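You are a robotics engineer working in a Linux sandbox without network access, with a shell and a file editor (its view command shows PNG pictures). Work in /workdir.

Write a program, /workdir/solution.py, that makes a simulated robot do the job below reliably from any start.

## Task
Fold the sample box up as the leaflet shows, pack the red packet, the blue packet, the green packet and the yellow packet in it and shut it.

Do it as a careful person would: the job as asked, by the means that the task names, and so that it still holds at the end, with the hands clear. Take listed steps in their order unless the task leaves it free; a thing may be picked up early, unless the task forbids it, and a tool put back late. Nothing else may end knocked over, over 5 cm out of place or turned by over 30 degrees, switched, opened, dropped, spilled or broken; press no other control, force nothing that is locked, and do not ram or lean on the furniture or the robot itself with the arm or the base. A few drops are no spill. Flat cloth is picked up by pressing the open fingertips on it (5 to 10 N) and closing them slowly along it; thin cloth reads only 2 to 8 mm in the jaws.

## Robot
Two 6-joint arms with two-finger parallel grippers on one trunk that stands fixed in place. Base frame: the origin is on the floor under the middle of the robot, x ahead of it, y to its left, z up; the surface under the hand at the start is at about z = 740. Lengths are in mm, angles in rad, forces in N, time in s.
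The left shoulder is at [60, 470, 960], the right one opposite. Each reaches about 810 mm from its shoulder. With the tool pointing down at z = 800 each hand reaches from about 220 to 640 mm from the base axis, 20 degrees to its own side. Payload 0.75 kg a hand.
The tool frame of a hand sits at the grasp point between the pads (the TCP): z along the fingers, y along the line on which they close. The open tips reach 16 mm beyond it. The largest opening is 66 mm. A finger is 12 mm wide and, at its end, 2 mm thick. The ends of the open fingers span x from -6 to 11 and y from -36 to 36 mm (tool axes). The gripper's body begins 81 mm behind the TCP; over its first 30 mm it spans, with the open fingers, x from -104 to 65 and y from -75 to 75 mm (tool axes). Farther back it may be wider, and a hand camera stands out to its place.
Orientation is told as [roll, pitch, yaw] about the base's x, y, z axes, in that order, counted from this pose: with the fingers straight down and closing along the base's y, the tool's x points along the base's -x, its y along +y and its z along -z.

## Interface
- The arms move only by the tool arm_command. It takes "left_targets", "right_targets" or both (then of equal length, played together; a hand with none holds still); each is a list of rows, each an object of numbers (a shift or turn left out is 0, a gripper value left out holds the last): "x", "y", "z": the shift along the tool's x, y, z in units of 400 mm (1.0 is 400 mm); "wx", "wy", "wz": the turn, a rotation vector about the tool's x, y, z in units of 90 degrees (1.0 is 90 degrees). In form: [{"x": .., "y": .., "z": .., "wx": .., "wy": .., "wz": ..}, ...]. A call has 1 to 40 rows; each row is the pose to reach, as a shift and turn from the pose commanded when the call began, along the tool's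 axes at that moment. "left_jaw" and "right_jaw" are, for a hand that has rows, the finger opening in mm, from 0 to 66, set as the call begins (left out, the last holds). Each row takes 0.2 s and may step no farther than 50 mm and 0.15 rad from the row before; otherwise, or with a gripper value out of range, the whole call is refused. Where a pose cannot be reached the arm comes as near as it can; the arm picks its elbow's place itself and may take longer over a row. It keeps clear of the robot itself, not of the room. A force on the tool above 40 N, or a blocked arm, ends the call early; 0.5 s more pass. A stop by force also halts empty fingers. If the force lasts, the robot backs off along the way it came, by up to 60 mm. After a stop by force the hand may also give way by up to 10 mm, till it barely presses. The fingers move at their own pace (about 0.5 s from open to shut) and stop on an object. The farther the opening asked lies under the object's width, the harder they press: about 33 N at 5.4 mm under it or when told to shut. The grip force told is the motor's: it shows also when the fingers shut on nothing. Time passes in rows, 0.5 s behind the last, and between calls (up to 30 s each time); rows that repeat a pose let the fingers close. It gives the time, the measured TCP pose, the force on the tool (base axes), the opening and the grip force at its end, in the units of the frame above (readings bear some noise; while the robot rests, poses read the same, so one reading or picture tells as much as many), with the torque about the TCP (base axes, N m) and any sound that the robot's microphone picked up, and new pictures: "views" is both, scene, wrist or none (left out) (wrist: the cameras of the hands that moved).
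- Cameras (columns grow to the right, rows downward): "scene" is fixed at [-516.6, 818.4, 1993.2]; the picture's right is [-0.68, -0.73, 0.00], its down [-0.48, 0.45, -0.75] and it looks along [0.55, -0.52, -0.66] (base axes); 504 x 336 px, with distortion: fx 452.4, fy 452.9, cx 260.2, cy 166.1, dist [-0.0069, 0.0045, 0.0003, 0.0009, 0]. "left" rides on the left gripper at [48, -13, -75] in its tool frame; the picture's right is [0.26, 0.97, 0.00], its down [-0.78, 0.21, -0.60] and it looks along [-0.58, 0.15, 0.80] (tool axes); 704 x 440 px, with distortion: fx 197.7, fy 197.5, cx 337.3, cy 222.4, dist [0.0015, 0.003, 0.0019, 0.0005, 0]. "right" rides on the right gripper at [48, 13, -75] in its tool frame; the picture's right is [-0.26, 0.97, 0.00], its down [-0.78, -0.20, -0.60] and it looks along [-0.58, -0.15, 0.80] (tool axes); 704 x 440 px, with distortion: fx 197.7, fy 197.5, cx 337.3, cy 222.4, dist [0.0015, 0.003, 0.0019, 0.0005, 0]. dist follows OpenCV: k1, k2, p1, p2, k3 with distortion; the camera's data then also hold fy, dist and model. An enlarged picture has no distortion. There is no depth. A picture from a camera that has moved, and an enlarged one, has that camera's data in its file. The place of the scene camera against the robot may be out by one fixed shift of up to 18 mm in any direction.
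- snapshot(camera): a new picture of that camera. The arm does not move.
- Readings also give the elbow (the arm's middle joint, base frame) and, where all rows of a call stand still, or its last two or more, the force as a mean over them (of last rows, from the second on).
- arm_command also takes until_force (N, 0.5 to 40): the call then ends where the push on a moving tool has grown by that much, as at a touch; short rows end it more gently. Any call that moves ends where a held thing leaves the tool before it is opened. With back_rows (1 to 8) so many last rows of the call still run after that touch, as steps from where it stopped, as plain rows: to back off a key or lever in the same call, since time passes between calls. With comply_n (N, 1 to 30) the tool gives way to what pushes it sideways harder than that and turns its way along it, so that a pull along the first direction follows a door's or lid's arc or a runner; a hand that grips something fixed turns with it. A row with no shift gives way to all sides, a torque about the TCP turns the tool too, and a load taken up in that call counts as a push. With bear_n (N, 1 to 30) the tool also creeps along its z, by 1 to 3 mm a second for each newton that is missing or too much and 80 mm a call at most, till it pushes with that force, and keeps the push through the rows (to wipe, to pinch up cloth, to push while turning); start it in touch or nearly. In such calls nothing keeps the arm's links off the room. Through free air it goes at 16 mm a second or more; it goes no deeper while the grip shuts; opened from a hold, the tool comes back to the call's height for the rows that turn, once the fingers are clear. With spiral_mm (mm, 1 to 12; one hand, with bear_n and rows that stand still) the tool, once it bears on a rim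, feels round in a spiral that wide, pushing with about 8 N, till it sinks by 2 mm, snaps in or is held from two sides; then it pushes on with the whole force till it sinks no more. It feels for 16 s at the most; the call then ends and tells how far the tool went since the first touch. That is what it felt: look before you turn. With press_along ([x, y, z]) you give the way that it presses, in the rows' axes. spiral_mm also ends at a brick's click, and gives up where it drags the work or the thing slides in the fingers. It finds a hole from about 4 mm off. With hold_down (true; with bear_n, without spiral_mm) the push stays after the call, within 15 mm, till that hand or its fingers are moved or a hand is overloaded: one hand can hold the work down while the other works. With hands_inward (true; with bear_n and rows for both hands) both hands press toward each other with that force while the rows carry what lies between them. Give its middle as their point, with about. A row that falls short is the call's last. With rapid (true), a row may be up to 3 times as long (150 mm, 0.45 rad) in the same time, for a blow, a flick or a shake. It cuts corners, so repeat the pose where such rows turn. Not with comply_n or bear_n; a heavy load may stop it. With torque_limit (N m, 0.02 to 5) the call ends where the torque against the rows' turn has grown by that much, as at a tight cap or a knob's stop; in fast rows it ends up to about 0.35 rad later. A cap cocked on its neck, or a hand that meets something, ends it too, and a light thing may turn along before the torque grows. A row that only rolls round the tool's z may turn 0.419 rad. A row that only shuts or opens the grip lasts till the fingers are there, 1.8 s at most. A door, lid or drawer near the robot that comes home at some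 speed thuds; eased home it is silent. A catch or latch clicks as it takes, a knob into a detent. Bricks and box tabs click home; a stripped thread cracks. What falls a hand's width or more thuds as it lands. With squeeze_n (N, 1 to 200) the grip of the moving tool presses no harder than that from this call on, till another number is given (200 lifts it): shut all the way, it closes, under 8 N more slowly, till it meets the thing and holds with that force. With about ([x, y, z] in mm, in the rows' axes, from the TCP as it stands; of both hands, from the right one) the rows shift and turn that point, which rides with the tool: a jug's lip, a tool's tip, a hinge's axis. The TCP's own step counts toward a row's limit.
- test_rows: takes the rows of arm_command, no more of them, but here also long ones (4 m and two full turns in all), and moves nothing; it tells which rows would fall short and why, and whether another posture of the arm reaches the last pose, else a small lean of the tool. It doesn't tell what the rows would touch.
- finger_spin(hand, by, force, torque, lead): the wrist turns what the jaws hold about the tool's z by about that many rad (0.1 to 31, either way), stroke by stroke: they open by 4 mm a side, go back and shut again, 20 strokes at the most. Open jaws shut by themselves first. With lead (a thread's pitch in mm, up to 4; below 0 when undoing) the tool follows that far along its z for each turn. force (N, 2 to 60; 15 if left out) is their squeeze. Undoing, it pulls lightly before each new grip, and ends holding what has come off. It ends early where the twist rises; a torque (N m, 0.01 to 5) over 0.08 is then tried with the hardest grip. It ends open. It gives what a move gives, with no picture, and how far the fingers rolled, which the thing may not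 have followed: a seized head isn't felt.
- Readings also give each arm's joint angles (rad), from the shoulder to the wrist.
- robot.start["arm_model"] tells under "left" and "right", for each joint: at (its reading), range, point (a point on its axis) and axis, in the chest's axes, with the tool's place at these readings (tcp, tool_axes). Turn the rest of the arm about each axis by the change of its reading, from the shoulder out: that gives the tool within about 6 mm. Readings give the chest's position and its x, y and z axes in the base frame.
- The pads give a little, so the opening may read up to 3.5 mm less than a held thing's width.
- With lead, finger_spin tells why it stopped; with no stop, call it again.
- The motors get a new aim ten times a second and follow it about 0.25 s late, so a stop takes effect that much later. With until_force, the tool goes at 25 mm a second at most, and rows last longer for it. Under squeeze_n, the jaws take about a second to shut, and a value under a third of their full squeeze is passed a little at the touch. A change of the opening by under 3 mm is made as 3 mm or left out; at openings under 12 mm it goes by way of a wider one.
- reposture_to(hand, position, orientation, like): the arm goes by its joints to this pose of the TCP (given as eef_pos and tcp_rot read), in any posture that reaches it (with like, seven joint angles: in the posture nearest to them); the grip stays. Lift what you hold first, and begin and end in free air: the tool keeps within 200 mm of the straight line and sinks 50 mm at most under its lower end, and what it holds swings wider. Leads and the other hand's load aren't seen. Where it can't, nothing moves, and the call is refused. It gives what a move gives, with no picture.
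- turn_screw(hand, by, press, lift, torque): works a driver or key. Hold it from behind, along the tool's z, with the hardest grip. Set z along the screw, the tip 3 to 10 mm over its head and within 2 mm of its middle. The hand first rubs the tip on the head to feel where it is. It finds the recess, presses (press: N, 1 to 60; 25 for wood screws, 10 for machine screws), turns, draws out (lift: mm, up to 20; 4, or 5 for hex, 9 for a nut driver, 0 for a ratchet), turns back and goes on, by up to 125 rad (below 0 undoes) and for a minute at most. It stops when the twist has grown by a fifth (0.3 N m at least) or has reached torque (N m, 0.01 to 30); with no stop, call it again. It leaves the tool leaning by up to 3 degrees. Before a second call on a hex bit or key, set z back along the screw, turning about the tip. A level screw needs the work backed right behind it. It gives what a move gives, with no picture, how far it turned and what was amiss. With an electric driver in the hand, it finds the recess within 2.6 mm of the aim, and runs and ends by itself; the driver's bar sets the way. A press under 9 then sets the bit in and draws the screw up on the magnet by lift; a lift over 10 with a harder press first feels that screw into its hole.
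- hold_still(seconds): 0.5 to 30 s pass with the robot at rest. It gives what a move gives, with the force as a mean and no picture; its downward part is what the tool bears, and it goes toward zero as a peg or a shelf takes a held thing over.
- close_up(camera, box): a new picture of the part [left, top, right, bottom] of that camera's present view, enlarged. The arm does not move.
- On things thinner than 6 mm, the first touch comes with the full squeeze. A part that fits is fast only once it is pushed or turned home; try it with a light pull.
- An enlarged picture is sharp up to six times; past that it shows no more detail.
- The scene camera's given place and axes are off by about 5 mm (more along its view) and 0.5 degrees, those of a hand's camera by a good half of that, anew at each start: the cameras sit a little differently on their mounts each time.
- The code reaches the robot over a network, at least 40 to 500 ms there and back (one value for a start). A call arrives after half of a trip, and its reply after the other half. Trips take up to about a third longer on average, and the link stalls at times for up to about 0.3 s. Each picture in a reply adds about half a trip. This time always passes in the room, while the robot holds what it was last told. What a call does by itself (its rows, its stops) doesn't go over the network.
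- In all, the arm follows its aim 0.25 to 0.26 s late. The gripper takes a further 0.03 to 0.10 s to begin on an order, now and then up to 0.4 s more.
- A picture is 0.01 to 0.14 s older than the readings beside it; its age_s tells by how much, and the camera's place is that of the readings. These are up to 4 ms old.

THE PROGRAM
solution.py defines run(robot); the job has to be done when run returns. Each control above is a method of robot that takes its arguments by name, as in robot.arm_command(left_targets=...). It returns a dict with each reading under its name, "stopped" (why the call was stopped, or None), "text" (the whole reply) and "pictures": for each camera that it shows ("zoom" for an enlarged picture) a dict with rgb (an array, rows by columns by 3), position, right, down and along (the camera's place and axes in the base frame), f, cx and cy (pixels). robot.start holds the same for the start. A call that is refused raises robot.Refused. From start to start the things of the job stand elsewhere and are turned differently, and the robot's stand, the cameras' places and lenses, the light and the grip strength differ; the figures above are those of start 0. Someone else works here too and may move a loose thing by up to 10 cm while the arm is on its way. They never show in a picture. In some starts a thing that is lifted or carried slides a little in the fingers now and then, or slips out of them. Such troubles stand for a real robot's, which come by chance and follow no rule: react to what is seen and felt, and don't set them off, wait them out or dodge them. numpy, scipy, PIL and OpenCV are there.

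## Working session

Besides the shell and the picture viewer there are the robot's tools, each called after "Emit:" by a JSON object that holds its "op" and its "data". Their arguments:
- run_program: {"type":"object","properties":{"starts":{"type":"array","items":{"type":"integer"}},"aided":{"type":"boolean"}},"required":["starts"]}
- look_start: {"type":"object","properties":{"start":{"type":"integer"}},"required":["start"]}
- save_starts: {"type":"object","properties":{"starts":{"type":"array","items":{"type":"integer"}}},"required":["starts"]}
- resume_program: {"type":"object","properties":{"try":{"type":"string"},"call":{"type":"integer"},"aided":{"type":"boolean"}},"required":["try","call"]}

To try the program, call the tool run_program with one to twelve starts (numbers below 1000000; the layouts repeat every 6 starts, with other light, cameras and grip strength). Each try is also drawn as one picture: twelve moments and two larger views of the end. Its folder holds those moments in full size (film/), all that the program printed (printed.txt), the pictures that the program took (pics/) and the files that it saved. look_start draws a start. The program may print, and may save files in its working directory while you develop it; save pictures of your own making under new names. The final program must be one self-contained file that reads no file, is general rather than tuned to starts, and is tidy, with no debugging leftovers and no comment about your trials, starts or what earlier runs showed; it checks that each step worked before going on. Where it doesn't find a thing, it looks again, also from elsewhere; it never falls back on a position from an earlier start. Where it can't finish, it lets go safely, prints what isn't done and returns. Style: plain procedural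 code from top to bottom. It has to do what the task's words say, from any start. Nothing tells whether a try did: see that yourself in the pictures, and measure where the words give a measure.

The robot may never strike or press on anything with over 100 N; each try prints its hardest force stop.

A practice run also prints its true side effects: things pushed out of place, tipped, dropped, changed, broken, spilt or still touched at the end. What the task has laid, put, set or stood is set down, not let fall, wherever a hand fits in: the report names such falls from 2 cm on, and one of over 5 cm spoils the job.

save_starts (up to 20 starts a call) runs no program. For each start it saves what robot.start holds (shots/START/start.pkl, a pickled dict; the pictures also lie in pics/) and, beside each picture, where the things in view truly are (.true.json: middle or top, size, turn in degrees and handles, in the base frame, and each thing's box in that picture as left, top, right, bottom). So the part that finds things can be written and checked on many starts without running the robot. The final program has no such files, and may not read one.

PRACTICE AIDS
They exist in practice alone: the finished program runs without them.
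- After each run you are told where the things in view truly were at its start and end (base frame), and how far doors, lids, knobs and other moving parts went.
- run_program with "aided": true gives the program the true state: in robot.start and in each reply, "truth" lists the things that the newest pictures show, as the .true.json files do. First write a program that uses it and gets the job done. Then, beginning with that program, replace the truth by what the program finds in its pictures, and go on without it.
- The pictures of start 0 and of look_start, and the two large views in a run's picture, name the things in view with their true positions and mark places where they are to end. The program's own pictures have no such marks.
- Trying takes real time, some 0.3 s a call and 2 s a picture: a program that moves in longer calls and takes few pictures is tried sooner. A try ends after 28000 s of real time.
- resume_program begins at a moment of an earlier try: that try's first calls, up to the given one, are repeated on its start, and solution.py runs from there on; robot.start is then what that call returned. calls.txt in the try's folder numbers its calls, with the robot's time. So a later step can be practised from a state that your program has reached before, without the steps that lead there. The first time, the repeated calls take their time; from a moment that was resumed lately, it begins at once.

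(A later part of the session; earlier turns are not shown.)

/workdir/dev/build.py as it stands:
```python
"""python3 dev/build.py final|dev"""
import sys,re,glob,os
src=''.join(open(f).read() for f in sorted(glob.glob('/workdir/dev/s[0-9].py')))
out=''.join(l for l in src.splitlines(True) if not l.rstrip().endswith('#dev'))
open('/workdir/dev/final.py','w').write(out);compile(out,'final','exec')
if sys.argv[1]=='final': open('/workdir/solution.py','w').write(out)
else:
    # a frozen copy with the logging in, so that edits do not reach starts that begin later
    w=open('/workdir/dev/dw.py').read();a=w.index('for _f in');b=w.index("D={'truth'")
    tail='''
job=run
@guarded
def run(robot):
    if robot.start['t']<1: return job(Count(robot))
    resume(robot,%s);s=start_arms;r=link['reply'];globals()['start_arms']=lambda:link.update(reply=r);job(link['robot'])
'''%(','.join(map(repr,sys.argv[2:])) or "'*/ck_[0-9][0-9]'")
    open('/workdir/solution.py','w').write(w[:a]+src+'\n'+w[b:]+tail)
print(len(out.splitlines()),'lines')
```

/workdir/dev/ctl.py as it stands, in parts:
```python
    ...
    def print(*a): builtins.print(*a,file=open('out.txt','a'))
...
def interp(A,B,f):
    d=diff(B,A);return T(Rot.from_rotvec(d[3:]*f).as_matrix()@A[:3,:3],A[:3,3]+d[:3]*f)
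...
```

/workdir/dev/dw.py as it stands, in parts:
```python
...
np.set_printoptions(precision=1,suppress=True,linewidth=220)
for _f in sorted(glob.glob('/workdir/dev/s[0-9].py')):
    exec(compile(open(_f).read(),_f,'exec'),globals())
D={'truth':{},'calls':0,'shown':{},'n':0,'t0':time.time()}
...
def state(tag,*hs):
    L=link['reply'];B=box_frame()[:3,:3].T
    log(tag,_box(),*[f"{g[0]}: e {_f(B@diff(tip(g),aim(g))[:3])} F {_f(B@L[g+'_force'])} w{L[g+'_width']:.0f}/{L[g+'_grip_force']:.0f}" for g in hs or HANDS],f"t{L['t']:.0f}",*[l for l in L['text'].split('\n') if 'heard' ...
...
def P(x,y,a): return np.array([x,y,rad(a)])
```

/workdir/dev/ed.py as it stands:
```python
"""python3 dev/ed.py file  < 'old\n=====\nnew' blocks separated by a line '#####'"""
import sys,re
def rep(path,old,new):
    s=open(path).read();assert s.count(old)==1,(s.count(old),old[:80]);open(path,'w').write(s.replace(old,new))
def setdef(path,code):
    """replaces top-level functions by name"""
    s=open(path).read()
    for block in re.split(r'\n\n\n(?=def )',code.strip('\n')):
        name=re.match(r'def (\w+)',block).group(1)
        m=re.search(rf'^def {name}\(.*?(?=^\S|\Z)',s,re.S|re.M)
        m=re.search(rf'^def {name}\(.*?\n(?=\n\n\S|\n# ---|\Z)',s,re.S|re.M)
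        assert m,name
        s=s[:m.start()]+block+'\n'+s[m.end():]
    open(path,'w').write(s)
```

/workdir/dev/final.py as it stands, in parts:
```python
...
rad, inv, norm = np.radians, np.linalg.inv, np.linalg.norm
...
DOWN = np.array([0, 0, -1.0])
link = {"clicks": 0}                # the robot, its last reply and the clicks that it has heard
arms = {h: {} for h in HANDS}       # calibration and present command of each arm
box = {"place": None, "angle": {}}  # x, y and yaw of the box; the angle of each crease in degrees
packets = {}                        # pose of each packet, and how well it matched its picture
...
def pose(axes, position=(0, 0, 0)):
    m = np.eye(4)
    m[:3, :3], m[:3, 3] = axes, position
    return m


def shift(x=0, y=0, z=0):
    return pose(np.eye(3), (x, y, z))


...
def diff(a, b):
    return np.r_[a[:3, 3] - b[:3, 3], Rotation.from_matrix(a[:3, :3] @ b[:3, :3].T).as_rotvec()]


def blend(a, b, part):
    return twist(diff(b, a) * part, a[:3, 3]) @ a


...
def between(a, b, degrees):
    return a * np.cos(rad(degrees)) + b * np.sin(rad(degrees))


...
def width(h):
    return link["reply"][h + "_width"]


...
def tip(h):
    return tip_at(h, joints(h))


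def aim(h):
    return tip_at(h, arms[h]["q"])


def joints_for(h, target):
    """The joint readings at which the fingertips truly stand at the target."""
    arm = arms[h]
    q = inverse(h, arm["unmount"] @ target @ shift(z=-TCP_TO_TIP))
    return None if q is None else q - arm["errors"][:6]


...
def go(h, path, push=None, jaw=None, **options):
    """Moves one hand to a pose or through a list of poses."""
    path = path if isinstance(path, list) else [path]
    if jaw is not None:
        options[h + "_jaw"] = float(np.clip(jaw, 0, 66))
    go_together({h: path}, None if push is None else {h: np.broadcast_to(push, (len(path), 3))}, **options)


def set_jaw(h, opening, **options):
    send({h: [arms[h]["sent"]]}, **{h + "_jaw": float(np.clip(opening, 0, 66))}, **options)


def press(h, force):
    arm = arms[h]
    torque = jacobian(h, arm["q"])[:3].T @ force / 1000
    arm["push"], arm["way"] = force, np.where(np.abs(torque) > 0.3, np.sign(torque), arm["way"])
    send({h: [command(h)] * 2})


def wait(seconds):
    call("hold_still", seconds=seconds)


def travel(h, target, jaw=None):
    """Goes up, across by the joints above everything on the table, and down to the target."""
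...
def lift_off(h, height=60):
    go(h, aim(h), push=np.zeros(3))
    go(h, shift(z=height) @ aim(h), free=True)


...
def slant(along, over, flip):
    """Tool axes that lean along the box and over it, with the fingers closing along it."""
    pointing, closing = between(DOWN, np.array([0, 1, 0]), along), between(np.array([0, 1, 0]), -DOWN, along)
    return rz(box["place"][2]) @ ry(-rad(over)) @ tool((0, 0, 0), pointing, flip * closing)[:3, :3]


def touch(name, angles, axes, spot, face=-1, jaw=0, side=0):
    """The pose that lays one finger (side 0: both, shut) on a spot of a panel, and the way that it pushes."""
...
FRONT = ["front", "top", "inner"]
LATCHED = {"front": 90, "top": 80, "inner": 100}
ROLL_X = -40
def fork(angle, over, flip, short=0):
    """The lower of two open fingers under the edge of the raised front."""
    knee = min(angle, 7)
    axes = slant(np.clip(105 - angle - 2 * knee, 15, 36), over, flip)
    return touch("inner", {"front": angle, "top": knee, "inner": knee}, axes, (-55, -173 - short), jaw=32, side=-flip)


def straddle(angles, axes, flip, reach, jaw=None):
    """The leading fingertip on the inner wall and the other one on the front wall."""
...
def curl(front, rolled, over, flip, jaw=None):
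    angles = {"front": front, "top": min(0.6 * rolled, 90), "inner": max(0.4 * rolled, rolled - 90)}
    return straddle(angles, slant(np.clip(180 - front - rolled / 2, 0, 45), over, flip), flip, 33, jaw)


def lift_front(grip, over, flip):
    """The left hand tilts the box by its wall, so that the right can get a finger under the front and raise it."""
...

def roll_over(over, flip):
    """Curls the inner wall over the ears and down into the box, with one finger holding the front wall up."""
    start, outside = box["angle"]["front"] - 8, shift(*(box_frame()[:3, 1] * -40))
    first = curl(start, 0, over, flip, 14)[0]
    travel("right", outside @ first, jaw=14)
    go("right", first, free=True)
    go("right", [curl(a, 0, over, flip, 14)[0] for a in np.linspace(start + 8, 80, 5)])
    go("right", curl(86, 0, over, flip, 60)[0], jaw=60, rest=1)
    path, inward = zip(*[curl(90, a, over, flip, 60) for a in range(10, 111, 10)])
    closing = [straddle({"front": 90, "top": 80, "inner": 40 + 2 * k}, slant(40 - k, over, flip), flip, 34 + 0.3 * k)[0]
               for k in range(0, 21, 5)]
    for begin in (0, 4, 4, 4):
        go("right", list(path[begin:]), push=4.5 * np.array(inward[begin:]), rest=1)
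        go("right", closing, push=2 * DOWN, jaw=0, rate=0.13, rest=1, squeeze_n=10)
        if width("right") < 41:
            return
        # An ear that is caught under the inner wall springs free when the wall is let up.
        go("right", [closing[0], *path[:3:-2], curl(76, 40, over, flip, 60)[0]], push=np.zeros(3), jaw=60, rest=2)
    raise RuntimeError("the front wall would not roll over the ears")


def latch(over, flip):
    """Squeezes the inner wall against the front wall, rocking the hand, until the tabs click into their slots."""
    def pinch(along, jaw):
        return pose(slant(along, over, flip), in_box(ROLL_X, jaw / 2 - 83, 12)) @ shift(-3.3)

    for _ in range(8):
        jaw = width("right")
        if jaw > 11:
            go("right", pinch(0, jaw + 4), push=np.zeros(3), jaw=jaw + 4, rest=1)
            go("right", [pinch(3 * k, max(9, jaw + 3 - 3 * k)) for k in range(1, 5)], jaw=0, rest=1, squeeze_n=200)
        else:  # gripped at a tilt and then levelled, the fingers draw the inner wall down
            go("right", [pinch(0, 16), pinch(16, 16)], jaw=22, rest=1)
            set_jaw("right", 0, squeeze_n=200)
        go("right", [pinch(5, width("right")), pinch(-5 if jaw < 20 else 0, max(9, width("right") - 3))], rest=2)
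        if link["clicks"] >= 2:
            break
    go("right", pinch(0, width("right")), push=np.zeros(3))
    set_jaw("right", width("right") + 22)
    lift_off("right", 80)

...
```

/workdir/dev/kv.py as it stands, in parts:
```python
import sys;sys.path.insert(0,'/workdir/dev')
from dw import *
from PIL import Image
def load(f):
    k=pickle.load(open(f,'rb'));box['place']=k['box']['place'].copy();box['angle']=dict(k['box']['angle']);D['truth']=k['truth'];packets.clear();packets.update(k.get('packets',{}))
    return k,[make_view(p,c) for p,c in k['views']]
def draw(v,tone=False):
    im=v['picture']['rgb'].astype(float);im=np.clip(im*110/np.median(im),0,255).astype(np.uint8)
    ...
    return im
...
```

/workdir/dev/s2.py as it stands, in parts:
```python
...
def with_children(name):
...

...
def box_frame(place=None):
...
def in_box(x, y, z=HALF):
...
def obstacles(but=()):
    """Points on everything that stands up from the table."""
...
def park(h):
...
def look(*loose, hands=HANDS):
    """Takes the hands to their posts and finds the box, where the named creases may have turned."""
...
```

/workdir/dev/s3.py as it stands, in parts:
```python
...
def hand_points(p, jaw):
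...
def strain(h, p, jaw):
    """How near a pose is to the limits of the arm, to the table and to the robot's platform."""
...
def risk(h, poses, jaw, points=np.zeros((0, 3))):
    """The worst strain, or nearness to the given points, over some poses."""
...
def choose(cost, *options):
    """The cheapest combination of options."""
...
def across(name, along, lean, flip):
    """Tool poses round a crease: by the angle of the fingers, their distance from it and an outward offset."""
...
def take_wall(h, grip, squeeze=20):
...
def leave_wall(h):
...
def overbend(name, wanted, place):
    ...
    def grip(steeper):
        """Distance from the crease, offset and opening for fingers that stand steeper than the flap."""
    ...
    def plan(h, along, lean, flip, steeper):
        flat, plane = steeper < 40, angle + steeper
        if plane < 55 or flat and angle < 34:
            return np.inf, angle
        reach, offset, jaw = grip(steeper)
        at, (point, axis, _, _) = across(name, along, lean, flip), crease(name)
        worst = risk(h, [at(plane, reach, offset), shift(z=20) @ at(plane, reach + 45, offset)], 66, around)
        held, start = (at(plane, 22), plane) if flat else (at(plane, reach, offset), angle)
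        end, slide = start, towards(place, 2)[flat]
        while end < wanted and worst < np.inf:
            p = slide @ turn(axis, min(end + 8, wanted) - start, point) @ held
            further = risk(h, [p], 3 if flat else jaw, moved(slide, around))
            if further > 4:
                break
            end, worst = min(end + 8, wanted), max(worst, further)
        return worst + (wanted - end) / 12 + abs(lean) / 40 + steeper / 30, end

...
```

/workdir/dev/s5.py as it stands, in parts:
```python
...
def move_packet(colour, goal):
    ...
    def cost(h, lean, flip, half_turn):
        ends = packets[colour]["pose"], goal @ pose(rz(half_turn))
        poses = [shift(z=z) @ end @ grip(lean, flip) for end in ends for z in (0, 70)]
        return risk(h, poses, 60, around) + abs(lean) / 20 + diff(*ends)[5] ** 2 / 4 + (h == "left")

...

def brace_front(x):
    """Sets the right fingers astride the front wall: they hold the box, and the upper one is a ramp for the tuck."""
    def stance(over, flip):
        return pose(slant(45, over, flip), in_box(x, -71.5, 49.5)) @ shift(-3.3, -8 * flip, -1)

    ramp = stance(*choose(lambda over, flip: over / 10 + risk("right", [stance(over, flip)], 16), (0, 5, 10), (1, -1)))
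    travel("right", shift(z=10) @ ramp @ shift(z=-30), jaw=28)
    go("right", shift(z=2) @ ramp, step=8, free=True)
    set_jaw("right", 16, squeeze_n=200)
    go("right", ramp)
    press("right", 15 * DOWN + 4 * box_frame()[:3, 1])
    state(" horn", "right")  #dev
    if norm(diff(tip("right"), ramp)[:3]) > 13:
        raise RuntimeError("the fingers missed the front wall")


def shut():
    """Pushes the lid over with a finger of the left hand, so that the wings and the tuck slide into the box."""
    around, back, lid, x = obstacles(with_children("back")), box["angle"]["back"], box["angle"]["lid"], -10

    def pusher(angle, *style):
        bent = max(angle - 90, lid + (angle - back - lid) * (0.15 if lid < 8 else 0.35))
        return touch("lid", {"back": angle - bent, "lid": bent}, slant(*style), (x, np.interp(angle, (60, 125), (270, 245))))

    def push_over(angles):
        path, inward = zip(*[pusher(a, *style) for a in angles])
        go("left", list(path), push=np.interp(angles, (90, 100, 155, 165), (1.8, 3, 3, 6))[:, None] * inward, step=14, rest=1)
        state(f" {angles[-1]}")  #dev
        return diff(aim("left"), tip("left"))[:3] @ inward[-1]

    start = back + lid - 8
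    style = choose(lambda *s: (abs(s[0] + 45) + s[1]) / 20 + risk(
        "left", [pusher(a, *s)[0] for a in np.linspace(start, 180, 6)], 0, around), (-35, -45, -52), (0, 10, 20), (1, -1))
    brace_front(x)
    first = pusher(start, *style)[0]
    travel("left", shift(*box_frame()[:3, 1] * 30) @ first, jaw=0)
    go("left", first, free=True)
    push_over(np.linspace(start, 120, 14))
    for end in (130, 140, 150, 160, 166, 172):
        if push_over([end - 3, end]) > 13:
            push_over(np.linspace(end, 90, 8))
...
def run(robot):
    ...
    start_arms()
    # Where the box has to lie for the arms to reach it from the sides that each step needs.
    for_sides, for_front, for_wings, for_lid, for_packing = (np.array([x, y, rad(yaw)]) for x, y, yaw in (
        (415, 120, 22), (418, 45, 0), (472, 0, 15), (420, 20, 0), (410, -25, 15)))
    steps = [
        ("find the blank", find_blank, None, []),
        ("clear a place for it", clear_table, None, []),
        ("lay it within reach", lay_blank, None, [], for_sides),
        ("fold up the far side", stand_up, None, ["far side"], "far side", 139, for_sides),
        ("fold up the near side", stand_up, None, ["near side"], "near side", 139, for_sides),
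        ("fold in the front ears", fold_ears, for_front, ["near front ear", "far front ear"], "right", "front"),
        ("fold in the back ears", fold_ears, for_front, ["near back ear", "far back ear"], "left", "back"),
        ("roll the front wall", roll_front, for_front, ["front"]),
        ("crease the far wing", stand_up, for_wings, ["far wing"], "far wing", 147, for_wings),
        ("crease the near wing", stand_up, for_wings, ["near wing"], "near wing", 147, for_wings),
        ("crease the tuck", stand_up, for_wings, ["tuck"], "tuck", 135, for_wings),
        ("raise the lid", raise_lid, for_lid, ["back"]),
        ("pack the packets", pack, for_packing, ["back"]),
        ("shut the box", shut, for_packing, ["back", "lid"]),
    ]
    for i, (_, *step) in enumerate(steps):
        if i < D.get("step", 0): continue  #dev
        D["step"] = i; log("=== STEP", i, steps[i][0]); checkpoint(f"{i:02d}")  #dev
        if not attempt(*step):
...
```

```bash
cd /workdir && cat > /tmp/e.py <<'EOF'
import sys;sys.path.insert(0,'/workdir/dev')
from ed import *
s3,s4,s5=[f'/workdir/dev/s{i}.py' for i in (3,4,5)]
rep(s3,"return worst + (wanted - end) / 12 + abs(lean)","return worst + (wanted - end) / (5 if flat else 12) + abs(lean)")
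setdef(s4,'''
def roll_over(over, flip):
    """Curls the inner wall over the ears and down into the box, with one finger holding the front wall up."""
    start, outside = box["angle"]["front"] - 8, shift(*(box_frame()[:3, 1] * -40))
    straight = box["angle"].get("top", 0) < 20
    if straight:
        jaw, rising = 60, [curl(a, 0, over, flip, 14)[0] for a in np.linspace(start, 80, 6)]
    else:  # a wall that has sprung open again keeps its bends, so the lower finger has to raise it
        jaw, rising = 50, [touch("front", {"front": a}, slant(45, over, flip), (ROLL_X, -121), jaw=50, side=-flip)[0]
                           for a in np.linspace(start, 88, 6)]
    travel("right", outside @ rising[0], jaw=14 if straight else jaw)
    go("right", rising[0], free=True)
    go("right", rising[1:])
    if straight:
        go("right", curl(86, 0, over, flip, jaw)[0], jaw=jaw, rest=1)
    box["angle"].update(SPRUNG)
    path, inward = zip(*[curl(90, a, over, flip, jaw) for a in range(10, 111, 10)])
    closing = [straddle({"front": 90, "top": 80, "inner": 40 + 2 * k}, slant(40 - k, over, flip), flip, 34 + 0.3 * k)[0]
               for k in range(0, 21, 5)]
    # The wall is rolled at least twice: an ear that is caught under it springs free when it is let up.
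    for sweep in range(5):
        begin = 0 if straight and not sweep else 4
        go("right", list(path[begin:]), push=4.5 * np.array(inward[begin:]), rest=1)
        state("  over", "right")  #dev
        if sweep:
            go("right", closing, push=2 * DOWN, jaw=0, rate=0.13, rest=1, squeeze_n=10)
            state("  squeezed", "right")  #dev
            if width("right") < 41:
                return
        go("right", [*path[:3:-2], curl(76, 40, over, flip, jaw)[0]], push=np.zeros(3), jaw=jaw, rest=2)
        state("  backed", "right")  #dev
    raise RuntimeError("the front wall would not roll over the ears")


def latch(over, flip):
    """Squeezes the inner wall against the front wall, rocking the hand, until the tabs click into their slots."""
    def pinch(along, jaw):
        return pose(slant(along, over, flip), in_box(ROLL_X, jaw / 2 - 83, 12)) @ shift(-3.3)

    def tipped_back(along):
        return pose(slant(-along, over, flip), in_box(ROLL_X, -73.7, 12)) @ shift(-3.3, -flip * between(4.6, 20, along))

    jaw = width("right")
    for stroke in range(14):
        if jaw > 11:
            go("right", pinch(0, jaw + 4), push=np.zeros(3), jaw=jaw + 4, rest=1)
            go("right", [pinch(3 * k, max(9, jaw + 3 - 3 * k)) for k in range(1, 5)], jaw=0, rest=1, squeeze_n=200)
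        else:  # gripped at a tilt and then tipped the other way, the fingers draw the inner wall down
            go("right", [pinch(0, 16), pinch(16, 16)], push=np.zeros(3), jaw=22, rest=1)
            set_jaw("right", 0, squeeze_n=200)
        state("  rolled", "right")  #dev
        go("right", [pinch(5, width("right")), pinch(-5 if jaw < 20 else 0, max(9, width("right") - 3))], rest=2)
        state("  level", "right")  #dev
        jaw = width("right")
        if jaw <= 11 and link["clicks"] < 2:
            path = [p for p in map(tipped_back, (5, 10, 14)) if joints_for("right", p) is not None]
            go("right", path, push=min(10 + 2 * stroke, 22) * DOWN, rest=6)
            state("  tipped", "right")  #dev
        if link["clicks"] >= 2:
            box["angle"].update(LATCHED)
            break
    go("right", pinch(0, jaw), push=np.zeros(3), jaw=jaw + 22, rest=2)
    lift_off("right", 80)


def roll_front():
    """Raises the front wall and rolls it over the ears, while the left hand holds the box by its near wall."""
    around = obstacles(["near side"] + FRONT)

    def poses(over, flip):
        return [fork(90, over, flip)[0], curl(90, 90, over, flip)[0], curl(90, 180, over, flip)[0]]

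    style = choose(lambda *s: s[0] / 10 + risk("right", [fork(5, *s)[0], fork(45, *s)[0]] + poses(*s), 32, around),
                   (0, 5, 10), (1, -1))
    around = np.vstack([around] + [hand_points(p, 32) for p in poses(*style)])
    angle = box["angle"]["near side"]
    wall = choose(lambda along, lean, flip: (abs(along) + abs(lean)) / 50 + risk(
        "left", [across("near side", along, lean, flip)(a, 22) for a in (angle, 91)], 3, around),
        (-10, 10, 30, 50), (0, -10, -20, -30), (1, -1))
    at = across("near side", *wall)
    take_wall("left", at(angle, 22), 28)
    if box["angle"].get("front", 0) < 35:
        lift_front(lambda a: at(a, 22), *style)
        box["angle"].update({"front": 50, "near side": 91})
        look("front", hands=["right"])
    else:
        go("left", at(91, 22), push=18 * DOWN, step=8, rest=1)
    if box["angle"]["front"] < 35:
        raise RuntimeError("the front wall would not rise")
    link["clicks"] = 0
    roll_over(*style)
    latch(*style)
    park("right")
    go("left", at(89, 22), push=np.zeros(3))
    leave_wall("left")
    look("front")


def lock_front():
    if box["angle"].get("front", 0) < 82:
        roll_front()
    if box["angle"]["front"] < 82:
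        box["angle"].update(SPRUNG)
        raise RuntimeError("the tabs of the front wall did not catch")
    box["angle"].update(LATCHED)
''')
rep(s4,'LATCHED = {"front": 90, "top": 80, "inner": 100}','LATCHED = {"front": 90, "top": 82, "inner": 98, "near side": 89, "far side": 89, "near front ear": 90, "far front ear": 90}\nSPRUNG = {"top": 50, "inner": 40, "near side": 84, "far side": 84}')
rep(s5,'"roll the front wall", roll_front','"roll the front wall", lock_front')
rep(s5,'''        poses = [shift(z=z) @ end @ grip(lean, flip) for end in ends for z in (0, 70)]
''','''        take, leave = (end @ grip(lean, flip) for end in ends)
        poses = [take, leave] + [shift(z=72) @ blend(take, leave, part) for part in np.linspace(0, 1, 7)]
''')
rep(s5,'"far side", 139,','"far side", 147,');rep(s5,'"near side", 139,','"near side", 147,');rep(s5,'"tuck", 135,','"tuck", 147,')
setdef(s5,'''
def brace_front(x):
    """Sets the right fingers astride the front wall: they hold the box, and the upper one is a ramp for the tuck."""
    def stance(over, flip):
        return pose(slant(45, over, flip), in_box(x, -73, 52)) @ shift(-3.3, -7 * flip, -1)

    style = choose(lambda over, flip: over / 10 + risk("right", [stance(over, flip)], 14), (0, 5, 10), (1, -1))
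    backwards = box_frame()[:3, 1]
    travel("right", shift(*backwards * -25 - 4 * DOWN) @ stance(*style), jaw=14)
    # The lower finger nudges the box, so that the upper one comes down flush with the inside of the wall.
    box["place"] = box["place"] + 4 * backwards
    go("right", shift(z=4) @ stance(*style), step=6, rest=1, free=True, squeeze_n=200)
    state(" nudged", "right")  #dev
    go("right", stance(*style), push=5 * DOWN)
    press("right", 15 * DOWN + 4 * backwards)
    state(" horn", "right")  #dev
    if norm(diff(tip("right"), stance(*style))[:3]) > 13:
        raise RuntimeError("the fingers missed the front wall")


def shut():
    """Pushes the lid over with a finger of the left hand, so that the wings and the tuck slide into the box."""
    around, back, lid, x = obstacles(with_children("back")), box["angle"]["back"], box["angle"]["lid"], -10

    def pusher(angle, *style):
        bent = max(angle - 90, lid + (angle - back - lid) * (0.15 if lid < 8 else 0.35))
        return touch("lid", {"back": angle - bent, "lid": bent}, slant(*style), (x, np.interp(angle, (60, 125), (270, 245))))

    def push_over(angles):
        """Returns the angle that the lid has come to."""
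        path, inward = zip(*[pusher(a, *style) for a in angles])
        go("left", list(path), push=np.interp(angles, (90, 100, 155, 165), (1.8, 3, 3, 6))[:, None] * inward, step=14, rest=1)
        state(f" {angles[-1]}")  #dev
        return angles[-1] - diff(aim("left"), tip("left"))[:3] @ inward[-1] / 2

    start, tucked = back + lid - 8, back + lid > 165
    style = choose(lambda *s: (abs(s[0] + 45) + s[1]) / 20 + risk(
        "left", [pusher(a, *s)[0] for a in np.linspace(start, 180, 6)], 0, around), (-35, -45, -52), (0, 10, 20), (1, -1))
    if not tucked:
        brace_front(x)
    first = pusher(start, *style)[0]
    travel("left", shift(*box_frame()[:3, 1] * 30) @ first, jaw=0)
    go("left", first, free=True)
    if not tucked:
        push_over(np.linspace(start, max(start, 130), 15))
        for end in (140, 150, 156, 161, 165, 167, 169, 171, 173, 175):
            reached = push_over([end - 2, end]) if end > start else end
            if reached < end - 9:
                push_over(np.linspace(end, 90, 8))
                raise RuntimeError("the lid met an obstacle")
            if reached > 169:
                break
        go("right", aim("right"), push=np.zeros(3))
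        go("right", aim("right") @ shift(z=-40), step=10, free=True)
        state(" horn out")  #dev
    home = pusher(180, *style)[0]
    for force in (3, 5, 7, 10, 14):
        go("left", home, push=force * DOWN, step=6, rest=2)
        state(f" home {force}", "left")  #dev
        if tip("left")[2, 3] < home[2, 3] + 1:
            break
    wait(10)
    lift_off("left", 80)
    box["angle"].update(back=88, lid=92)
    look("lid")
    state(" end", "left")  #dev
    if box["angle"]["back"] + box["angle"]["lid"] < 172:
        raise RuntimeError("the lid did not stay shut")
''')
EOF
python3 /tmp/e.py && python3 dev/build.py dev && cat > /tmp/t3.py <<'EOF'
import sys;sys.path.insert(0,'/workdir/dev')
import dw
from dw import *
def ld(p):
    a,b,pk,d,r=pickle.load(open(p,'rb'));arms.update(a);box.update(b);packets.update(pk);D.update(d);link['reply']=r
for ck in ('066_start17','066_start14'):
  ld(f'/workdir/runs/{ck}/ck_07.pkl')
  for pl in [(418,45,0),(428,55,2),(408,55,-2)]:
    box['place']=P(*pl)
    for t in (5,10,14,18):
        p=pose(slant(-t, 0, 1), in_box(ROLL_X, -73.7, 12)) @ shift(-3.3, -between(4.6, 20, t));q=joints_for('right',p)
        print(t,None if q is None else np.round(q[2],2),end=' | ')
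    print([round(strain('right',touch("front", {"front": a}, slant(45, 0, 1), (ROLL_X, -121), jaw=50, side=-1)[0],50),1) for a in (40,60,88)])
EOF
python3 /tmp/t3.py
```

```text
Traceback (most recent call last):
  File "/tmp/e.py", line 5, in <module>
    setdef(s4,'''
    ~~~~~~^^^^^^^
  File "/workdir/dev/ed.py", line 12, in setdef
    assert m,name
           ^
AssertionError: lock_front
python3.13: can't open file '/tmp/t3.py': [Errno 2] No such file or directory
```

```bash
cd /workdir && python3 - <<'EOF'
s=open('/tmp/e.py').read()
s=s.replace('''rep(s3,"return worst + (wanted - end) / 12 + abs(lean)","return worst + (wanted - end) / (5 if flat else 12) + abs(lean)")''','''rep(s4,"\\n\\n# ---------------------------------------------------------------- the lid","\\n\\ndef lock_front():\\n    pass\\n\\n\\n# ---------------------------------------------------------------- the lid")''')
open('/tmp/e.py','w').write(s)
EOF
python3 /tmp/e.py && python3 dev/build.py dev && grep -n "5 if flat" dev/s3.py; cat > /tmp/t3.py <<'EOF'
import sys;sys.path.insert(0,'/workdir/dev')
import dw
from dw import *
def ld(p):
    a,b,pk,d,r=pickle.load(open(p,'rb'));arms.update(a);box.update(b);packets.update(pk);D.update(d);link['reply']=r
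for ck in ('066_start17','066_start14'):
  ld(f'/workdir/runs/{ck}/ck_07.pkl')
  for pl in [(418,45,0),(428,55,2),(408,55,-2)]:
    box['place']=P(*pl)
    for t in (5,10,14,18):
        p=pose(slant(-t, 0, 1), in_box(ROLL_X, -73.7, 12)) @ shift(-3.3, -between(4.6, 20, t));q=joints_for('right',p)
        print(t,None if q is None else np.round(q[2],2),end=' | ')
    print([round(strain('right',touch("front", {"front": a}, slant(45, 0, 1), (ROLL_X, -121), jaw=50, side=-1)[0],50),1) for a in (40,60,88)])
EOF
python3 /tmp/t3.py
```

```text
1596 lines
229:        return worst + (wanted - end) / (5 if flat else 12) + abs(lean) / 40 + steeper / 30, end
5 1.0 | 10 0.87 | 14 0.75 | 18 0.6 | [np.float64(0.0), np.float64(0.0), np.float64(0.0)]
5 0.87 | 10 0.72 | 14 0.56 | 18 None | [np.float64(0.0), np.float64(0.0), np.float64(0.0)]
5 0.98 | 10 0.84 | 14 0.71 | 18 0.52 | [np.float64(0.0), np.float64(0.0), np.float64(0.0)]
5 0.97 | 10 0.83 | 14 0.7 | 18 0.52 | [np.float64(0.0), np.float64(0.0), np.float64(0.0)]
5 0.83 | 10 0.67 | 14 0.47 | 18 None | [np.float64(0.0), np.float64(0.0), np.float64(0.0)]
5 0.95 | 10 0.8 | 14 0.66 | 18 0.43 | [np.float64(0.0), np.float64(0.0), np.float64(0.0)]
```

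Emit:
{"op": "run_program", "data": {"starts": [22,20,21], "aided": true}}

```text
start 22: the program ran to its end; ended at 302 s after 126 calls; force stops 0; side effects: none; picture: runs/070_start22/film.png
truly, at the start (base frame, mm): sample box middle [369.0, 242.0, 741.0], turned 43.0 degrees; red packet middle [400.0, -16.0, 753.0], turned 22.0 degrees; sample box inside top [368.0, 243.0, 743.0], turned 43.0 degrees; blue packet middle [493.0, -61.0, 753.0], turned 70.0 degrees; green packet middle [516.0, 71.0, 753.0], turned 43.0 degrees; yellow packet middle [564.0, 16.0, 753.0], turned 44.0 degrees; sample box back wall middle [297.0, 320.0, 741.0], turned to -0.0 degrees (shut 90.0, open 0.0); sample box right side middle [462.0, 328.0, 741.0], turned to 0.0 degrees (shut 90.0, open 0.0); sample box right back ear middle [390.0, 406.0, 741.0], turned to 0.0 degrees (shut 90.0, open 0.0); sample box left side middle [276.0, 156.0, 741.0], turned to 0.0 degrees (shut 90.0, open 0.0); sample box left back ear middle [204.0, 234.0, 741.0], turned to 0.0 degrees (shut 90.0, open 0.0); sample box front wall middle [442.0, 164.0, 741.0], turned to -0.0 degrees (shut 90.0, open 0.0); sample box lid middle [228.0, 395.0, 741.0], turned to 0.0 degrees (shut 90.0, open 0.0); sample box left front ear middle [350.0, 77.0, 741.0], turned to -0.0 degrees (shut 90.0, open 0.0); sample box wall top middle [461.0, 143.0, 741.0], turned to -0.0 degrees (shut 90.0, open 0.0); sample box right lid wing middle [311.0, 476.0, 741.0], turned to 0.0 degrees (shut 90.0, open 0.0)
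truly, at the end (base frame, mm): sample box middle [369.0, 242.0, 741.0], turned 43.0 degrees; red packet middle [503.0, -199.0, 753.0], turned 0.0 degrees; sample box inside top [368.0, 243.0, 743.0], turned 43.0 degrees; blue packet middle [596.0, -198.0, 753.0], turned 0.0 degrees; green packet middle [516.0, 71.0, 753.0], turned 43.0 degrees; yellow packet middle [564.0, 16.0, 753.0], turned 44.0 degrees; sample box right lid wing middle [311.0, 476.0, 741.0], turned to 0.0 degrees (shut 90.0, open 0.0); sample box lid middle [228.0, 395.0, 741.0], turned to 0.0 degrees (shut 90.0, open 0.0); sample box lid flap middle [162.0, 466.0, 741.0], turned to 0.0 degrees (shut 90.0, open 0.0); sample box right back ear middle [390.0, 406.0, 741.0], turned to 0.0 degrees (shut 90.0, open 0.0); sample box back wall middle [297.0, 320.0, 741.0], turned to -0.0 degrees (shut 90.0, open 0.0); leaflet middle [546.0, 482.0, 873.0], turned -43.0 degrees; sample box left lid wing middle [140.0, 318.0, 741.0], turned to 0.0 degrees (shut 90.0, open 0.0); sample box right side middle [462.0, 328.0, 741.0], turned to 0.0 degrees (shut 90.0, open 0.0); sample box left back ear middle [204.0, 234.0, 741.0], turned to 0.0 degrees (shut 90.0, open 0.0); sample box left side middle [276.0, 156.0, 741.0], turned to 0.0 degrees (shut 90.0, open 0.0)
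truly, parts that move: sample box back wall turns from 90 (shut) to 0 (open) degrees: -0 at the start, -0 to -0 on the way, -0 at the end; sample box right side turns from 90 (shut) to 0 (open) degrees: 0 at the start, 0 to 0 on the way, 0 at the end; sample box right back ear turns from 90 (shut) to 0 (open) degrees: 0 at the start, 0 to 0 on the way, 0 at the end; sample box left side turns from 90 (shut) to 0 (open) degrees: 0 at the start, 0 to 0 on the way, 0 at the end; sample box left back ear turns from 90 (shut) to 0 (open) degrees: 0 at the start, 0 to 0 on the way, 0 at the end; sample box front wall turns from 90 (shut) to 0 (open) degrees: -0 at the start, -0 to -0 on the way, -0 at the end; sample box lid turns from 90 (shut) to 0 (open) degrees: 0 at the start, 0 to 0 on the way, 0 at the end; sample box left front ear turns from 90 (shut) to 0 (open) degrees: -0 at the start, -0 to -0 on the way, -0 at the end
clear_table: there is no room on the table
clear_table: there is no room on the table
clear_table: there is no room on the table
clear_table: there is no room on the table
Not done: clear a place for it; lay it within reach; fold up the far side; fold up the near side; fold in the front ears; fold in the back ears; roll the front wall; crease the far wing; crease the near wing; crease the tuck; raise the lid; pack the packets; shut the box

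start 20: the program ran to its end; ended at 1000 s after 359 calls; force stops 4, the hardest at 42 N; side effects: none; picture: runs/070_start20/film.png
truly, at the start (base frame, mm): sample box middle [459.0, 32.0, 741.0], turned 0.0 degrees; red packet middle [394.0, -263.0, 753.0], turned 4.0 degrees; sample box inside top [459.0, 34.0, 743.0], turned 0.0 degrees; blue packet middle [415.0, -341.0, 753.0], turned -5.0 degrees; green packet middle [582.0, -241.0, 753.0], turned 7.0 degrees; yellow packet middle [524.0, -324.0, 753.0], turned 4.0 degrees; sample box left side middle [333.0, 32.0, 741.0], turned to 0.0 degrees (shut 90.0, open 0.0); sample box left back ear middle [333.0, 138.0, 741.0], turned to 0.0 degrees (shut 90.0, open 0.0); sample box left front ear middle [333.0, -76.0, 741.0], turned to -0.0 degrees (shut 90.0, open 0.0); sample box back wall middle [459.0, 139.0, 741.0], turned to -0.0 degrees (shut 90.0, open 0.0); sample box front wall middle [460.0, -75.0, 741.0], turned to -0.0 degrees (shut 90.0, open 0.0); sample box left lid wing middle [343.0, 243.0, 741.0], turned to 0.0 degrees (shut 90.0, open 0.0); sample box wall top middle [460.0, -103.0, 741.0], turned to -0.0 degrees (shut 90.0, open 0.0); sample box lid middle [459.0, 240.0, 741.0], turned to 0.0 degrees (shut 90.0, open 0.0); sample box inner wall middle [460.0, -131.0, 741.0], turned to -0.0 degrees (shut 90.0, open 0.0); sample box right side middle [586.0, 32.0, 741.0], turned to 0.0 degrees (shut 90.0, open 0.0)
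truly, at the end (base frame, mm): sample box middle [416.0, 43.0, 742.0], turned 1.0 degrees; red packet middle [394.0, -263.0, 753.0], turned 4.0 degrees; sample box inside top [416.0, 45.0, 743.0], turned 1.0 degrees; blue packet middle [415.0, -341.0, 753.0], turned -5.0 degrees; green packet middle [582.0, -241.0, 753.0], turned 7.0 degrees; yellow packet middle [524.0, -324.0, 753.0], turned 4.0 degrees; sample box left back ear middle [336.0, 129.0, 770.0], turned to 71.6 degrees (shut 90.0, open 0.0); sample box inner wall middle [417.0, -52.0, 806.0], turned to 31.3 degrees (shut 90.0, open 0.0); sample box wall top middle [417.0, -69.0, 784.0], turned to 49.0 degrees (shut 90.0, open 0.0); sample box left side middle [311.0, 41.0, 766.0], turned to 82.5 degrees (shut 90.0, open 0.0); sample box left front ear middle [341.0, -39.0, 770.0], turned to 86.0 degrees (shut 90.0, open 0.0); sample box front wall middle [417.0, -54.0, 761.0], turned to 51.5 degrees (shut 90.0, open 0.0); sample box back wall middle [414.0, 150.0, 742.0], turned to -0.0 degrees (shut 90.0, open 0.0); sample box right front ear middle [493.0, -38.0, 770.0], turned to 81.6 degrees (shut 90.0, open 0.0); sample box left lid wing middle [296.0, 252.0, 742.0], turned to 0.8 degrees (shut 90.0, open 0.0); sample box right back ear middle [491.0, 126.0, 770.0], turned to 83.2 degrees (shut 90.0, open 0.0)
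truly, parts that move: sample box left side turns from 90 (shut) to 0 (open) degrees: 0 at the start, 0 to 138.1 on the way, 82.5 at the end; sample box left back ear turns from 90 (shut) to 0 (open) degrees: 0 at the start, -7.3 to 145.4 on the way, 71.6 at the end; sample box left front ear turns from 90 (shut) to 0 (open) degrees: -0 at the start, -7.3 to 144.5 on the way, 86 at the end; sample box back wall turns from 90 (shut) to 0 (open) degrees: -0 at the start, -1.6 to 0.6 on the way, -0 at the end; sample box front wall turns from 90 (shut) to 0 (open) degrees: -0 at the start, -5.4 to 90.6 on the way, 51.5 at the end; sample box left lid wing turns from 90 (shut) to 0 (open) degrees: 0 at the start, 0 to 0.8 on the way, 0.8 at the end; sample box wall top turns from 90 (shut) to 0 (open) degrees: -0 at the start, -0.9 to 92.2 on the way, 49 at the end; sample box lid turns from 90 (shut) to 0 (open) degrees: 0 at the start, -0.2 to 0 on the way, -0 at the end
fold_ears: the front ears would not stay in
lock_front: stopped in row 6 (right hand): the force on the tool passed its limit at 42 N (the readings are from after the stop); the commanded pose is now the measured one
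lock_front: stopped in row 7 (right hand): the force on the tool passed its limit at 40 N (the readings are from after the stop); the commanded pose is now the measured one
lock_front: stopped in row 7 (right hand): the force on the tool passed its limit at 42 N (the readings are from after the stop); the commanded pose is now the measured one
lock_front: stopped in row 6 (right hand): the force on the tool passed its limit at 40 N (the readings are from after the stop); the commanded pose is now the measured one
Not done: roll the front wall; crease the far wing; crease the near wing; crease the tuck; raise the lid; pack the packets; shut the box

start 21: the program ran to its end; ended at 1945 s after 785 calls; force stops 0; side effects: none; picture: runs/070_start21/film.png
truly, at the start (base frame, mm): sample box middle [424.0, -20.0, 741.0], turned -6.0 degrees; red packet middle [395.0, -264.0, 753.0], turned -5.0 degrees; sample box inside top [424.0, -19.0, 743.0], turned -6.0 degrees; blue packet middle [323.0, -343.0, 753.0], turned 10.0 degrees; green packet middle [527.0, -254.0, 753.0], turned 28.0 degrees; yellow packet middle [514.0, -344.0, 753.0], turned 9.0 degrees; sample box left side middle [298.0, -8.0, 741.0], turned to 0.0 degrees (shut 90.0, open 0.0); sample box left front ear middle [288.0, -115.0, 741.0], turned to -0.0 degrees (shut 90.0, open 0.0); sample box left back ear middle [309.0, 98.0, 741.0], turned to 0.0 degrees (shut 90.0, open 0.0); sample box front wall middle [414.0, -127.0, 741.0], turned to -0.0 degrees (shut 90.0, open 0.0); sample box wall top middle [411.0, -155.0, 741.0], turned to -0.0 degrees (shut 90.0, open 0.0); sample box inner wall middle [408.0, -183.0, 741.0], turned to -0.0 degrees (shut 90.0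, open 0.0); sample box back wall middle [435.0, 86.0, 741.0], turned to -0.0 degrees (shut 90.0, open 0.0); sample box left lid wing middle [329.0, 202.0, 741.0], turned to 0.0 degrees (shut 90.0, open 0.0); sample box right side middle [550.0, -33.0, 741.0], turned to 0.0 degrees (shut 90.0, open 0.0); sample box lid middle [445.0, 187.0, 741.0], turned to 0.0 degrees (shut 90.0, open 0.0)
truly, at the end (base frame, mm): sample box wall top middle [423.0, -97.0, 792.0], turned to 86.8 degrees (shut 90.0, open 0.0); sample box front wall middle [424.0, -101.0, 767.0], turned to 89.4 degrees (shut 90.0, open 0.0); sample box inner wall middle [422.0, -94.0, 767.0], turned to 92.4 degrees (shut 90.0, open 0.0); sample box lid flap middle [421.0, -90.0, 768.0], turned to 89.0 degrees (shut 90.0, open 0.0); sample box lid middle [401.0, -17.0, 790.0], turned to 91.2 degrees (shut 90.0, open 0.0); sample box right side middle [501.0, 5.0, 767.0], turned to 89.3 degrees (shut 90.0, open 0.0); sample box left side middle [304.0, -48.0, 767.0], turned to 89.3 degrees (shut 90.0, open 0.0); sample box back wall middle [382.0, 57.0, 767.0], turned to 89.9 degrees (shut 90.0, open 0.0)
truly, parts that move: sample box left side turns from 90 (shut) to 0 (open) degrees: 0 at the start, 0 to 137.8 on the way, 89.3 at the end; sample box left front ear turns from 90 (shut) to 0 (open) degrees: -0 at the start, -6.6 to 145.3 on the way, 89.6 at the end; sample box left back ear turns from 90 (shut) to 0 (open) degrees: 0 at the start, -6.6 to 142.4 on the way, 89.6 at the end; sample box front wall turns from 90 (shut) to 0 (open) degrees: -0 at the start, -3 to 90.5 on the way, 89.4 at the end; sample box wall top turns from 90 (shut) to 0 (open) degrees: -0 at the start, -0.3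 to 96.7 on the way, 86.8 at the end; sample box inner wall turns from 90 (shut) to 0 (open) degrees: -0 at the start, -0 to 108.9 on the way, 92.4 at the end; sample box back wall turns from 90 (shut) to 0 (open) degrees: -0 at the start, -1.8 to 90.6 on the way, 89.9 at the end; sample box left lid wing turns from 90 (shut) to 0 (open) degrees: 0 at the start, 0 to 144.3 on the way, 87.8 at the end
The box is folded, packed and shut.
```

```bash
cd /workdir; awk '/STEP 3/{f=1} f' runs/070_start20/out.txt | grep -vE "choose|squeeze |  N[0-9]|  top |around|grip " | cut -c1-165 | head -90
```

```text
=== STEP 3 fold up the far side
checkpoint 03 call 66 t173
look err -0.0,-0.6,-0.5  | 0.02 | fs=31 box 406,113,20 c81 t213 r151 cpu6
far side 0 -> 31
  held 111 fs=117 box 417,111,20 l: e -0,-3,3 F -0,3,12 w14/7 t235
STOP stopped in row 5 (left hand): the held thing left the tool; the commanded pose is now the measured one []
look err -0.9,-0.0,-0.1  | 0.03 | ns=1 fs=68 box 418,114,19 c97 t248 r180 cpu6
far side 31 -> 68
  held 147 fs=138 ffe=-8 fbe=-8 box 410,114,22 l: e 1,-2,4 F 0,0,10 w3/19 t275
look err -1.0,-0.3,-0.7  | 0.02 | fs=82 ffe=-1 fbe=-1 box 409,115,22 c110 t286 r214 cpu7
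far side 68 -> 82
=== STEP 4 fold up the near side
checkpoint 04 call 110 t286
look err -0.6,-0.7,0.2 ns-2 | 0.02 | ns=31 box 415,118,21 c125 t324 r247 cpu7
near side 0 -> 29
  held 101 ns=116 box 406,115,23 l: e 1,0,-2 F -3,5,3 w13/6 t347
STOP stopped in row 7 (left hand): the held thing left the tool; the commanded pose is now the measured one []
STOP stopped in row 3 (left hand): the held thing left the tool; the commanded pose is now the measured one []
look err -0.7,-0.3,0.0  | 0.02 | ns=67 box 401,115,23 c143 t362 r282 cpu8
near side 29 -> 66
  held 147 ns=138 nfe=-7 nbe=-7 box 413,112,21 z744 tilt1 l: e 1,-5,6 F -6,6,12 w3/18 t391
look err -1.0,-0.7,-0.7  | 0.02 | ns=82 nfe=-1 nbe=-1 box 411,117,22 c156 t404 r319 cpu8
near side 66 -> 81
=== STEP 5 fold in the front ears
checkpoint 05 call 156 t404
  wall ns=81 box 411,117,22 l: e 1,2,-4 F -0,-2,1 w2/30 t414
look err 0.3,0.2,0.0  | 0.05 |  box 412,42,0 c166 t427 r335 cpu9
  hold  box 412,42,0 l: e -3,2,-1 F -4,4,25 w0/5 t440
  at  box 412,42,0 r: e 0,2,-0 F -1,-2,2 w0/23 t447
  pushed ns=74 nfe=144 box 412,42,0 r: e -4,5,2 F -1,-4,2 w0/23 t461
  at nfe=86 box 413,42,0 r: e -0,1,1 F -7,-4,4 w0/23 t471
  pushed fs=76 ffe=138 box 413,42,0 r: e 1,1,2 F -5,-4,2 w0/23 t485
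  search wide 0.2930591259640103
look err 4.1,-0.7,0.8 ns+6 fs+5 nfe-70 | 0.24 | ffe=82 box 412,42,0 c190 t505 r409 cpu10
  hold  box 412,42,0 l: e -1,1,-1 F -1,3,24 w0/6 t518
  at  box 412,42,0 r: e -1,-1,-1 F -2,-3,3 w0/24 t525
  pushed nfe=141 box 412,42,0 r: e -6,5,0 F -2,-2,0 w0/23 t539
  search wide 0.18457300275482094
look err 0.6,-0.3,-0.1 ns+6 fs+2 nfe-54 | 0.07 | nfe=86 box 412,42,0 c207 t559 r452 cpu11
  hold  box 412,42,0 l: e -1,-1,-1 F 4,-4,22 w0/6 t572
  at  box 412,42,0 r: e -1,-1,0 F -2,-3,2 w0/24 t579
  pushed nfe=144 box 412,42,0 r: e -5,5,1 F -1,-1,2 w0/23 t594
look err 0.6,-0.3,-0.1 ns+6 nfe-3 | 0.06 | nfe=86 box 411,43,0 c224 t613 r495 cpu11
MISHAP fold_ears the front ears would not stay in c224
  mishap  box 411,43,0 l: e 1,-0,0 F 5,-1,2 w6/0 r: e -1,0,4 F 1,1,-1 w6/0 t613
look err 0.5,-0.2,-0.1 ns+6 nfe-4 | 0.06 |  box 411,43,0 c226 t613 r497 cpu12
=== STEP 6 fold in the back ears
checkpoint 06 call 226 t613
  hold  box 411,43,0 r: e -1,-2,-2 F 2,0,24 w0/24 t623
  at  box 411,43,0 l: e 0,3,-1 F -2,2,3 w0/6 t630
  pushed ns=76 nbe=145 box 411,43,0 l: e -3,-6,-2 F -1,2,1 w0/6 t645
  at nbe=86 box 411,43,0 l: e 2,1,1 F -5,2,2 w0/6 t655
  pushed fs=75 fbe=141 box 411,43,0 l: e 2,-0,0 F -3,3,1 w0/5 t669
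look err -0.1,-1.3,-0.0 ns+4 nfe-4 nbe-6 fbe+2 | 0.05 | fbe=83 box 411,43,0 c250 t686 r561 cpu13
=== STEP 7 roll the front wall
checkpoint 07 call 250 t686
  wall ns=79 box 411,43,0 l: e -0,0,-1 F -1,4,1 w2/30 t704
  tilted ns=82 front=-4 top=-1 back=-1 box 413,42,0 z762 tilt7 l: e -1,-1,-1 F -0,0,-4 w2/30 r: e -1,0,-0 F -3,-2,3 w32/0 t713
  lowered ns=91 front=6 top=3 inner=2 back=0 box 412,42,1 l: e -1,-2,-1 F -2,3,18 w2/30 r: e 1,-3,-1 F 2,0,-2 w32/0 t719
  lifted nfe=90 ffe=92 front=91 top=9 inner=8 box 411,42,1 r: e -3,3,-0 F -3,-7,-1 w33/1 t728
look err -0.6,-1.2,-0.3 nfe-6 nbe-6 fbe+3 inner-2 | 0.0 | nfe=88 ffe=82 front=50 top=1 inner=1 box 412,42,1 c267 t736 r609 cpu13
  over fs=91 nfe=90 ffe=98 front=89 top=92 inner=12 box 412,42,1 r: e -4,2,-1 F -4,-2,5 w61/2 t750
  backed ffe=85 front=64 top=54 inner=3 box 412,42,1 r: e 1,-1,-0 F 5,3,-4 w60/0 t752
  over fs=90 ffe=90 front=80 top=92 inner=14 box 412,42,1 r: e -3,2,2 F -7,-6,9 w61/2 t755
  squeezed fs=92 ffe=93 front=85 top=82 inner=44 box 412,42,1 r: e -1,10,10 F -3,-2,8 w47/6 t757
  backed nfe=88 ffe=82 front=54 top=52 inner=23 box 412,42,1 r: e 0,1,-0 F 4,3,-2 w60/0 t760
  over fs=90 nfe=89 ffe=90 front=79 top=80 inner=36 box 412,42,1 r: e -3,1,-3 F -4,-2,6 w61/1 t762
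  squeezed front=84 top=69 inner=66 box 412,42,1 r: e -1,7,7 F -1,-1,5 w41/6 t764
  backed nfe=88 ffe=82 front=51 top=49 inner=31 box 412,42,1 r: e 1,0,-1 F 3,4,-3 w60/0 t767
STOP stopped in row 6 (right hand): the force on the tool passed its limit at 42 N (the readings are from after the stop); the commanded pose is now the measured one
MISHAP lock_front stopped in row 6 (right hand): the force on the tool passed its limit at 42 N (the readings are from after the stop); the commanded pose is now the
  mishap fs=81 nfe=90 ffe=95 front=90 top=46 box 415,47,3 l: e 2,1,-1 F 0,-1,12 w2/30 r: e 0,-2,-1 F 3,1,-0 w57/0 t770
look err 0.7,-0.6,0.2 fs+2 nfe-4 nbe-6 fbe+3 top+4 inner+9 | 0.06 | ns=82 nfe=86 ffe=82 front=51 box 415,44,1 c290 t796 r671 cpu14
  wall ns=82 nbe=79 box 417,44,1 l: e 1,-0,-1 F -2,2,1 w2/30 t814
  over ns=91 fs=87 nfe=90 ffe=94 nbe=78 front=90 top=70 inner=44 box 416,43,1 r: e 3,-4,-3 F -4,-3,4 w50/1 t827
  backed nfe=88 ffe=82 front=52 top=49 inner=31 box 416,43,2 r: e -2,2,1 F 3,4,-2 w50/0 t829
STOP stopped in row 7 (right hand): the force on the tool passed its limit at 40 N (the readings are from after the stop); the commanded pose is now the measured one
MISHAP lock_front stopped in row 7 (right hand): the force on the tool passed its limit at 40 N (the readings are from after the stop); the commanded pose is now the
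  mishap nfe=90 ffe=93 front=90 top=67 inner=36 box 418,45,2 l: e 1,-1,-1 F -0,-1,9 w2/29 r: e 0,-0,-0 F 2,2,1 w50/0 t832
look err -0.9,-0.8,-0.5 nfe-4 nbe+8 fbe+3 front-2 inner+9 | 0.04 | ns=82 fs=83 nfe=86 ffe=82 nbe=73 front=52 top=49 inner=31 box 418,45,2 c311 t858 r723 cpu14
  wall nbe=72 box 418,44,2 l: e 0,-0,-1 F -2,3,2 w2/30 t875
  over ns=91 fs=87 nfe=90 ffe=94 front=90 top=71 inner=44 box 417,44,2 r: e 2,-3,-5 F -2,-4,4 w50/1 t888
  backed nfe=88 ffe=82 front=52 top=49 inner=31 box 417,45,2 r: e -3,4,-0 F 4,3,-2 w50/0 t890
STOP stopped in row 7 (right hand): the force on the tool passed its limit at 42 N (the readings are from after the stop); the commanded pose is now the measured one
MISHAP lock_front stopped in row 7 (right hand): the force on the tool passed its limit at 42 N (the readings are from after the stop); the commanded pose is now the
  mishap fs=92 nfe=90 ffe=90 front=90 top=68 inner=35 box 419,46,3 l: e 1,-0,-2 F -1,1,11 w2/30 r: e 0,-0,-0 F 3,1,-1 w50/1 t894
look err -0.2,-0.5,0.2 nfe-4 nbe+9 fbe+3 inner+9 | 0.04 | ns=82 fs=83 nfe=86 ffe=82 front=52 top=49 inner=31 box 420,46,2 c332 t919 r773 cpu15
  wall  box 421,46,3 l: e 0,1,-3 F -1,1,3 w2/18 t939
look err -0.9,-0.3,-0.0 nfe-4 nbe+9 fbe+3 inner+9 | 0.04 |  box 414,41,0 c343 t958 r796 cpu15
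  wall  box 414,41,0 l: e 1,-0,-1 F -1,3,2 w2/30 t976
```

```bash
cd /workdir && ls runs/070_start20/k0{18,19,20,22}*.pkl; cat > /tmp/t4.py <<'EOF'
import sys;sys.path.insert(0,'/workdir/dev')
from kv import *
k,vs=load('/workdir/runs/070_start20/k0190.pkl');print({n:round(a) for n,a in box['angle'].items() if abs(a)>2},box['place'],k['tag'])
fit(vs,(5,4,3,2),3,{},(0.15,0.0004))
Image.fromarray(np.vstack([np.hstack([cv2.resize(draw(v,i)[40:300,170:520],None,fx=2,fy=2) for v in vs]) for i in (0,1)])).save('/workdir/dev/m.png')
EOF
python3 /tmp/t4.py
```

```text
runs/070_start20/k0190.pkl
runs/070_start20/k0207.pkl
runs/070_start20/k0224.pkl
runs/070_start20/k0226.pkl
{'near side': 80, 'near front ear': 83, 'far side': 82, 'far front ear': 83} [419.3  45.8   0. ] ('near front ear', 'far front ear')ls: cannot access 'runs/070_start20/k018*.pkl': No such file or directory
```

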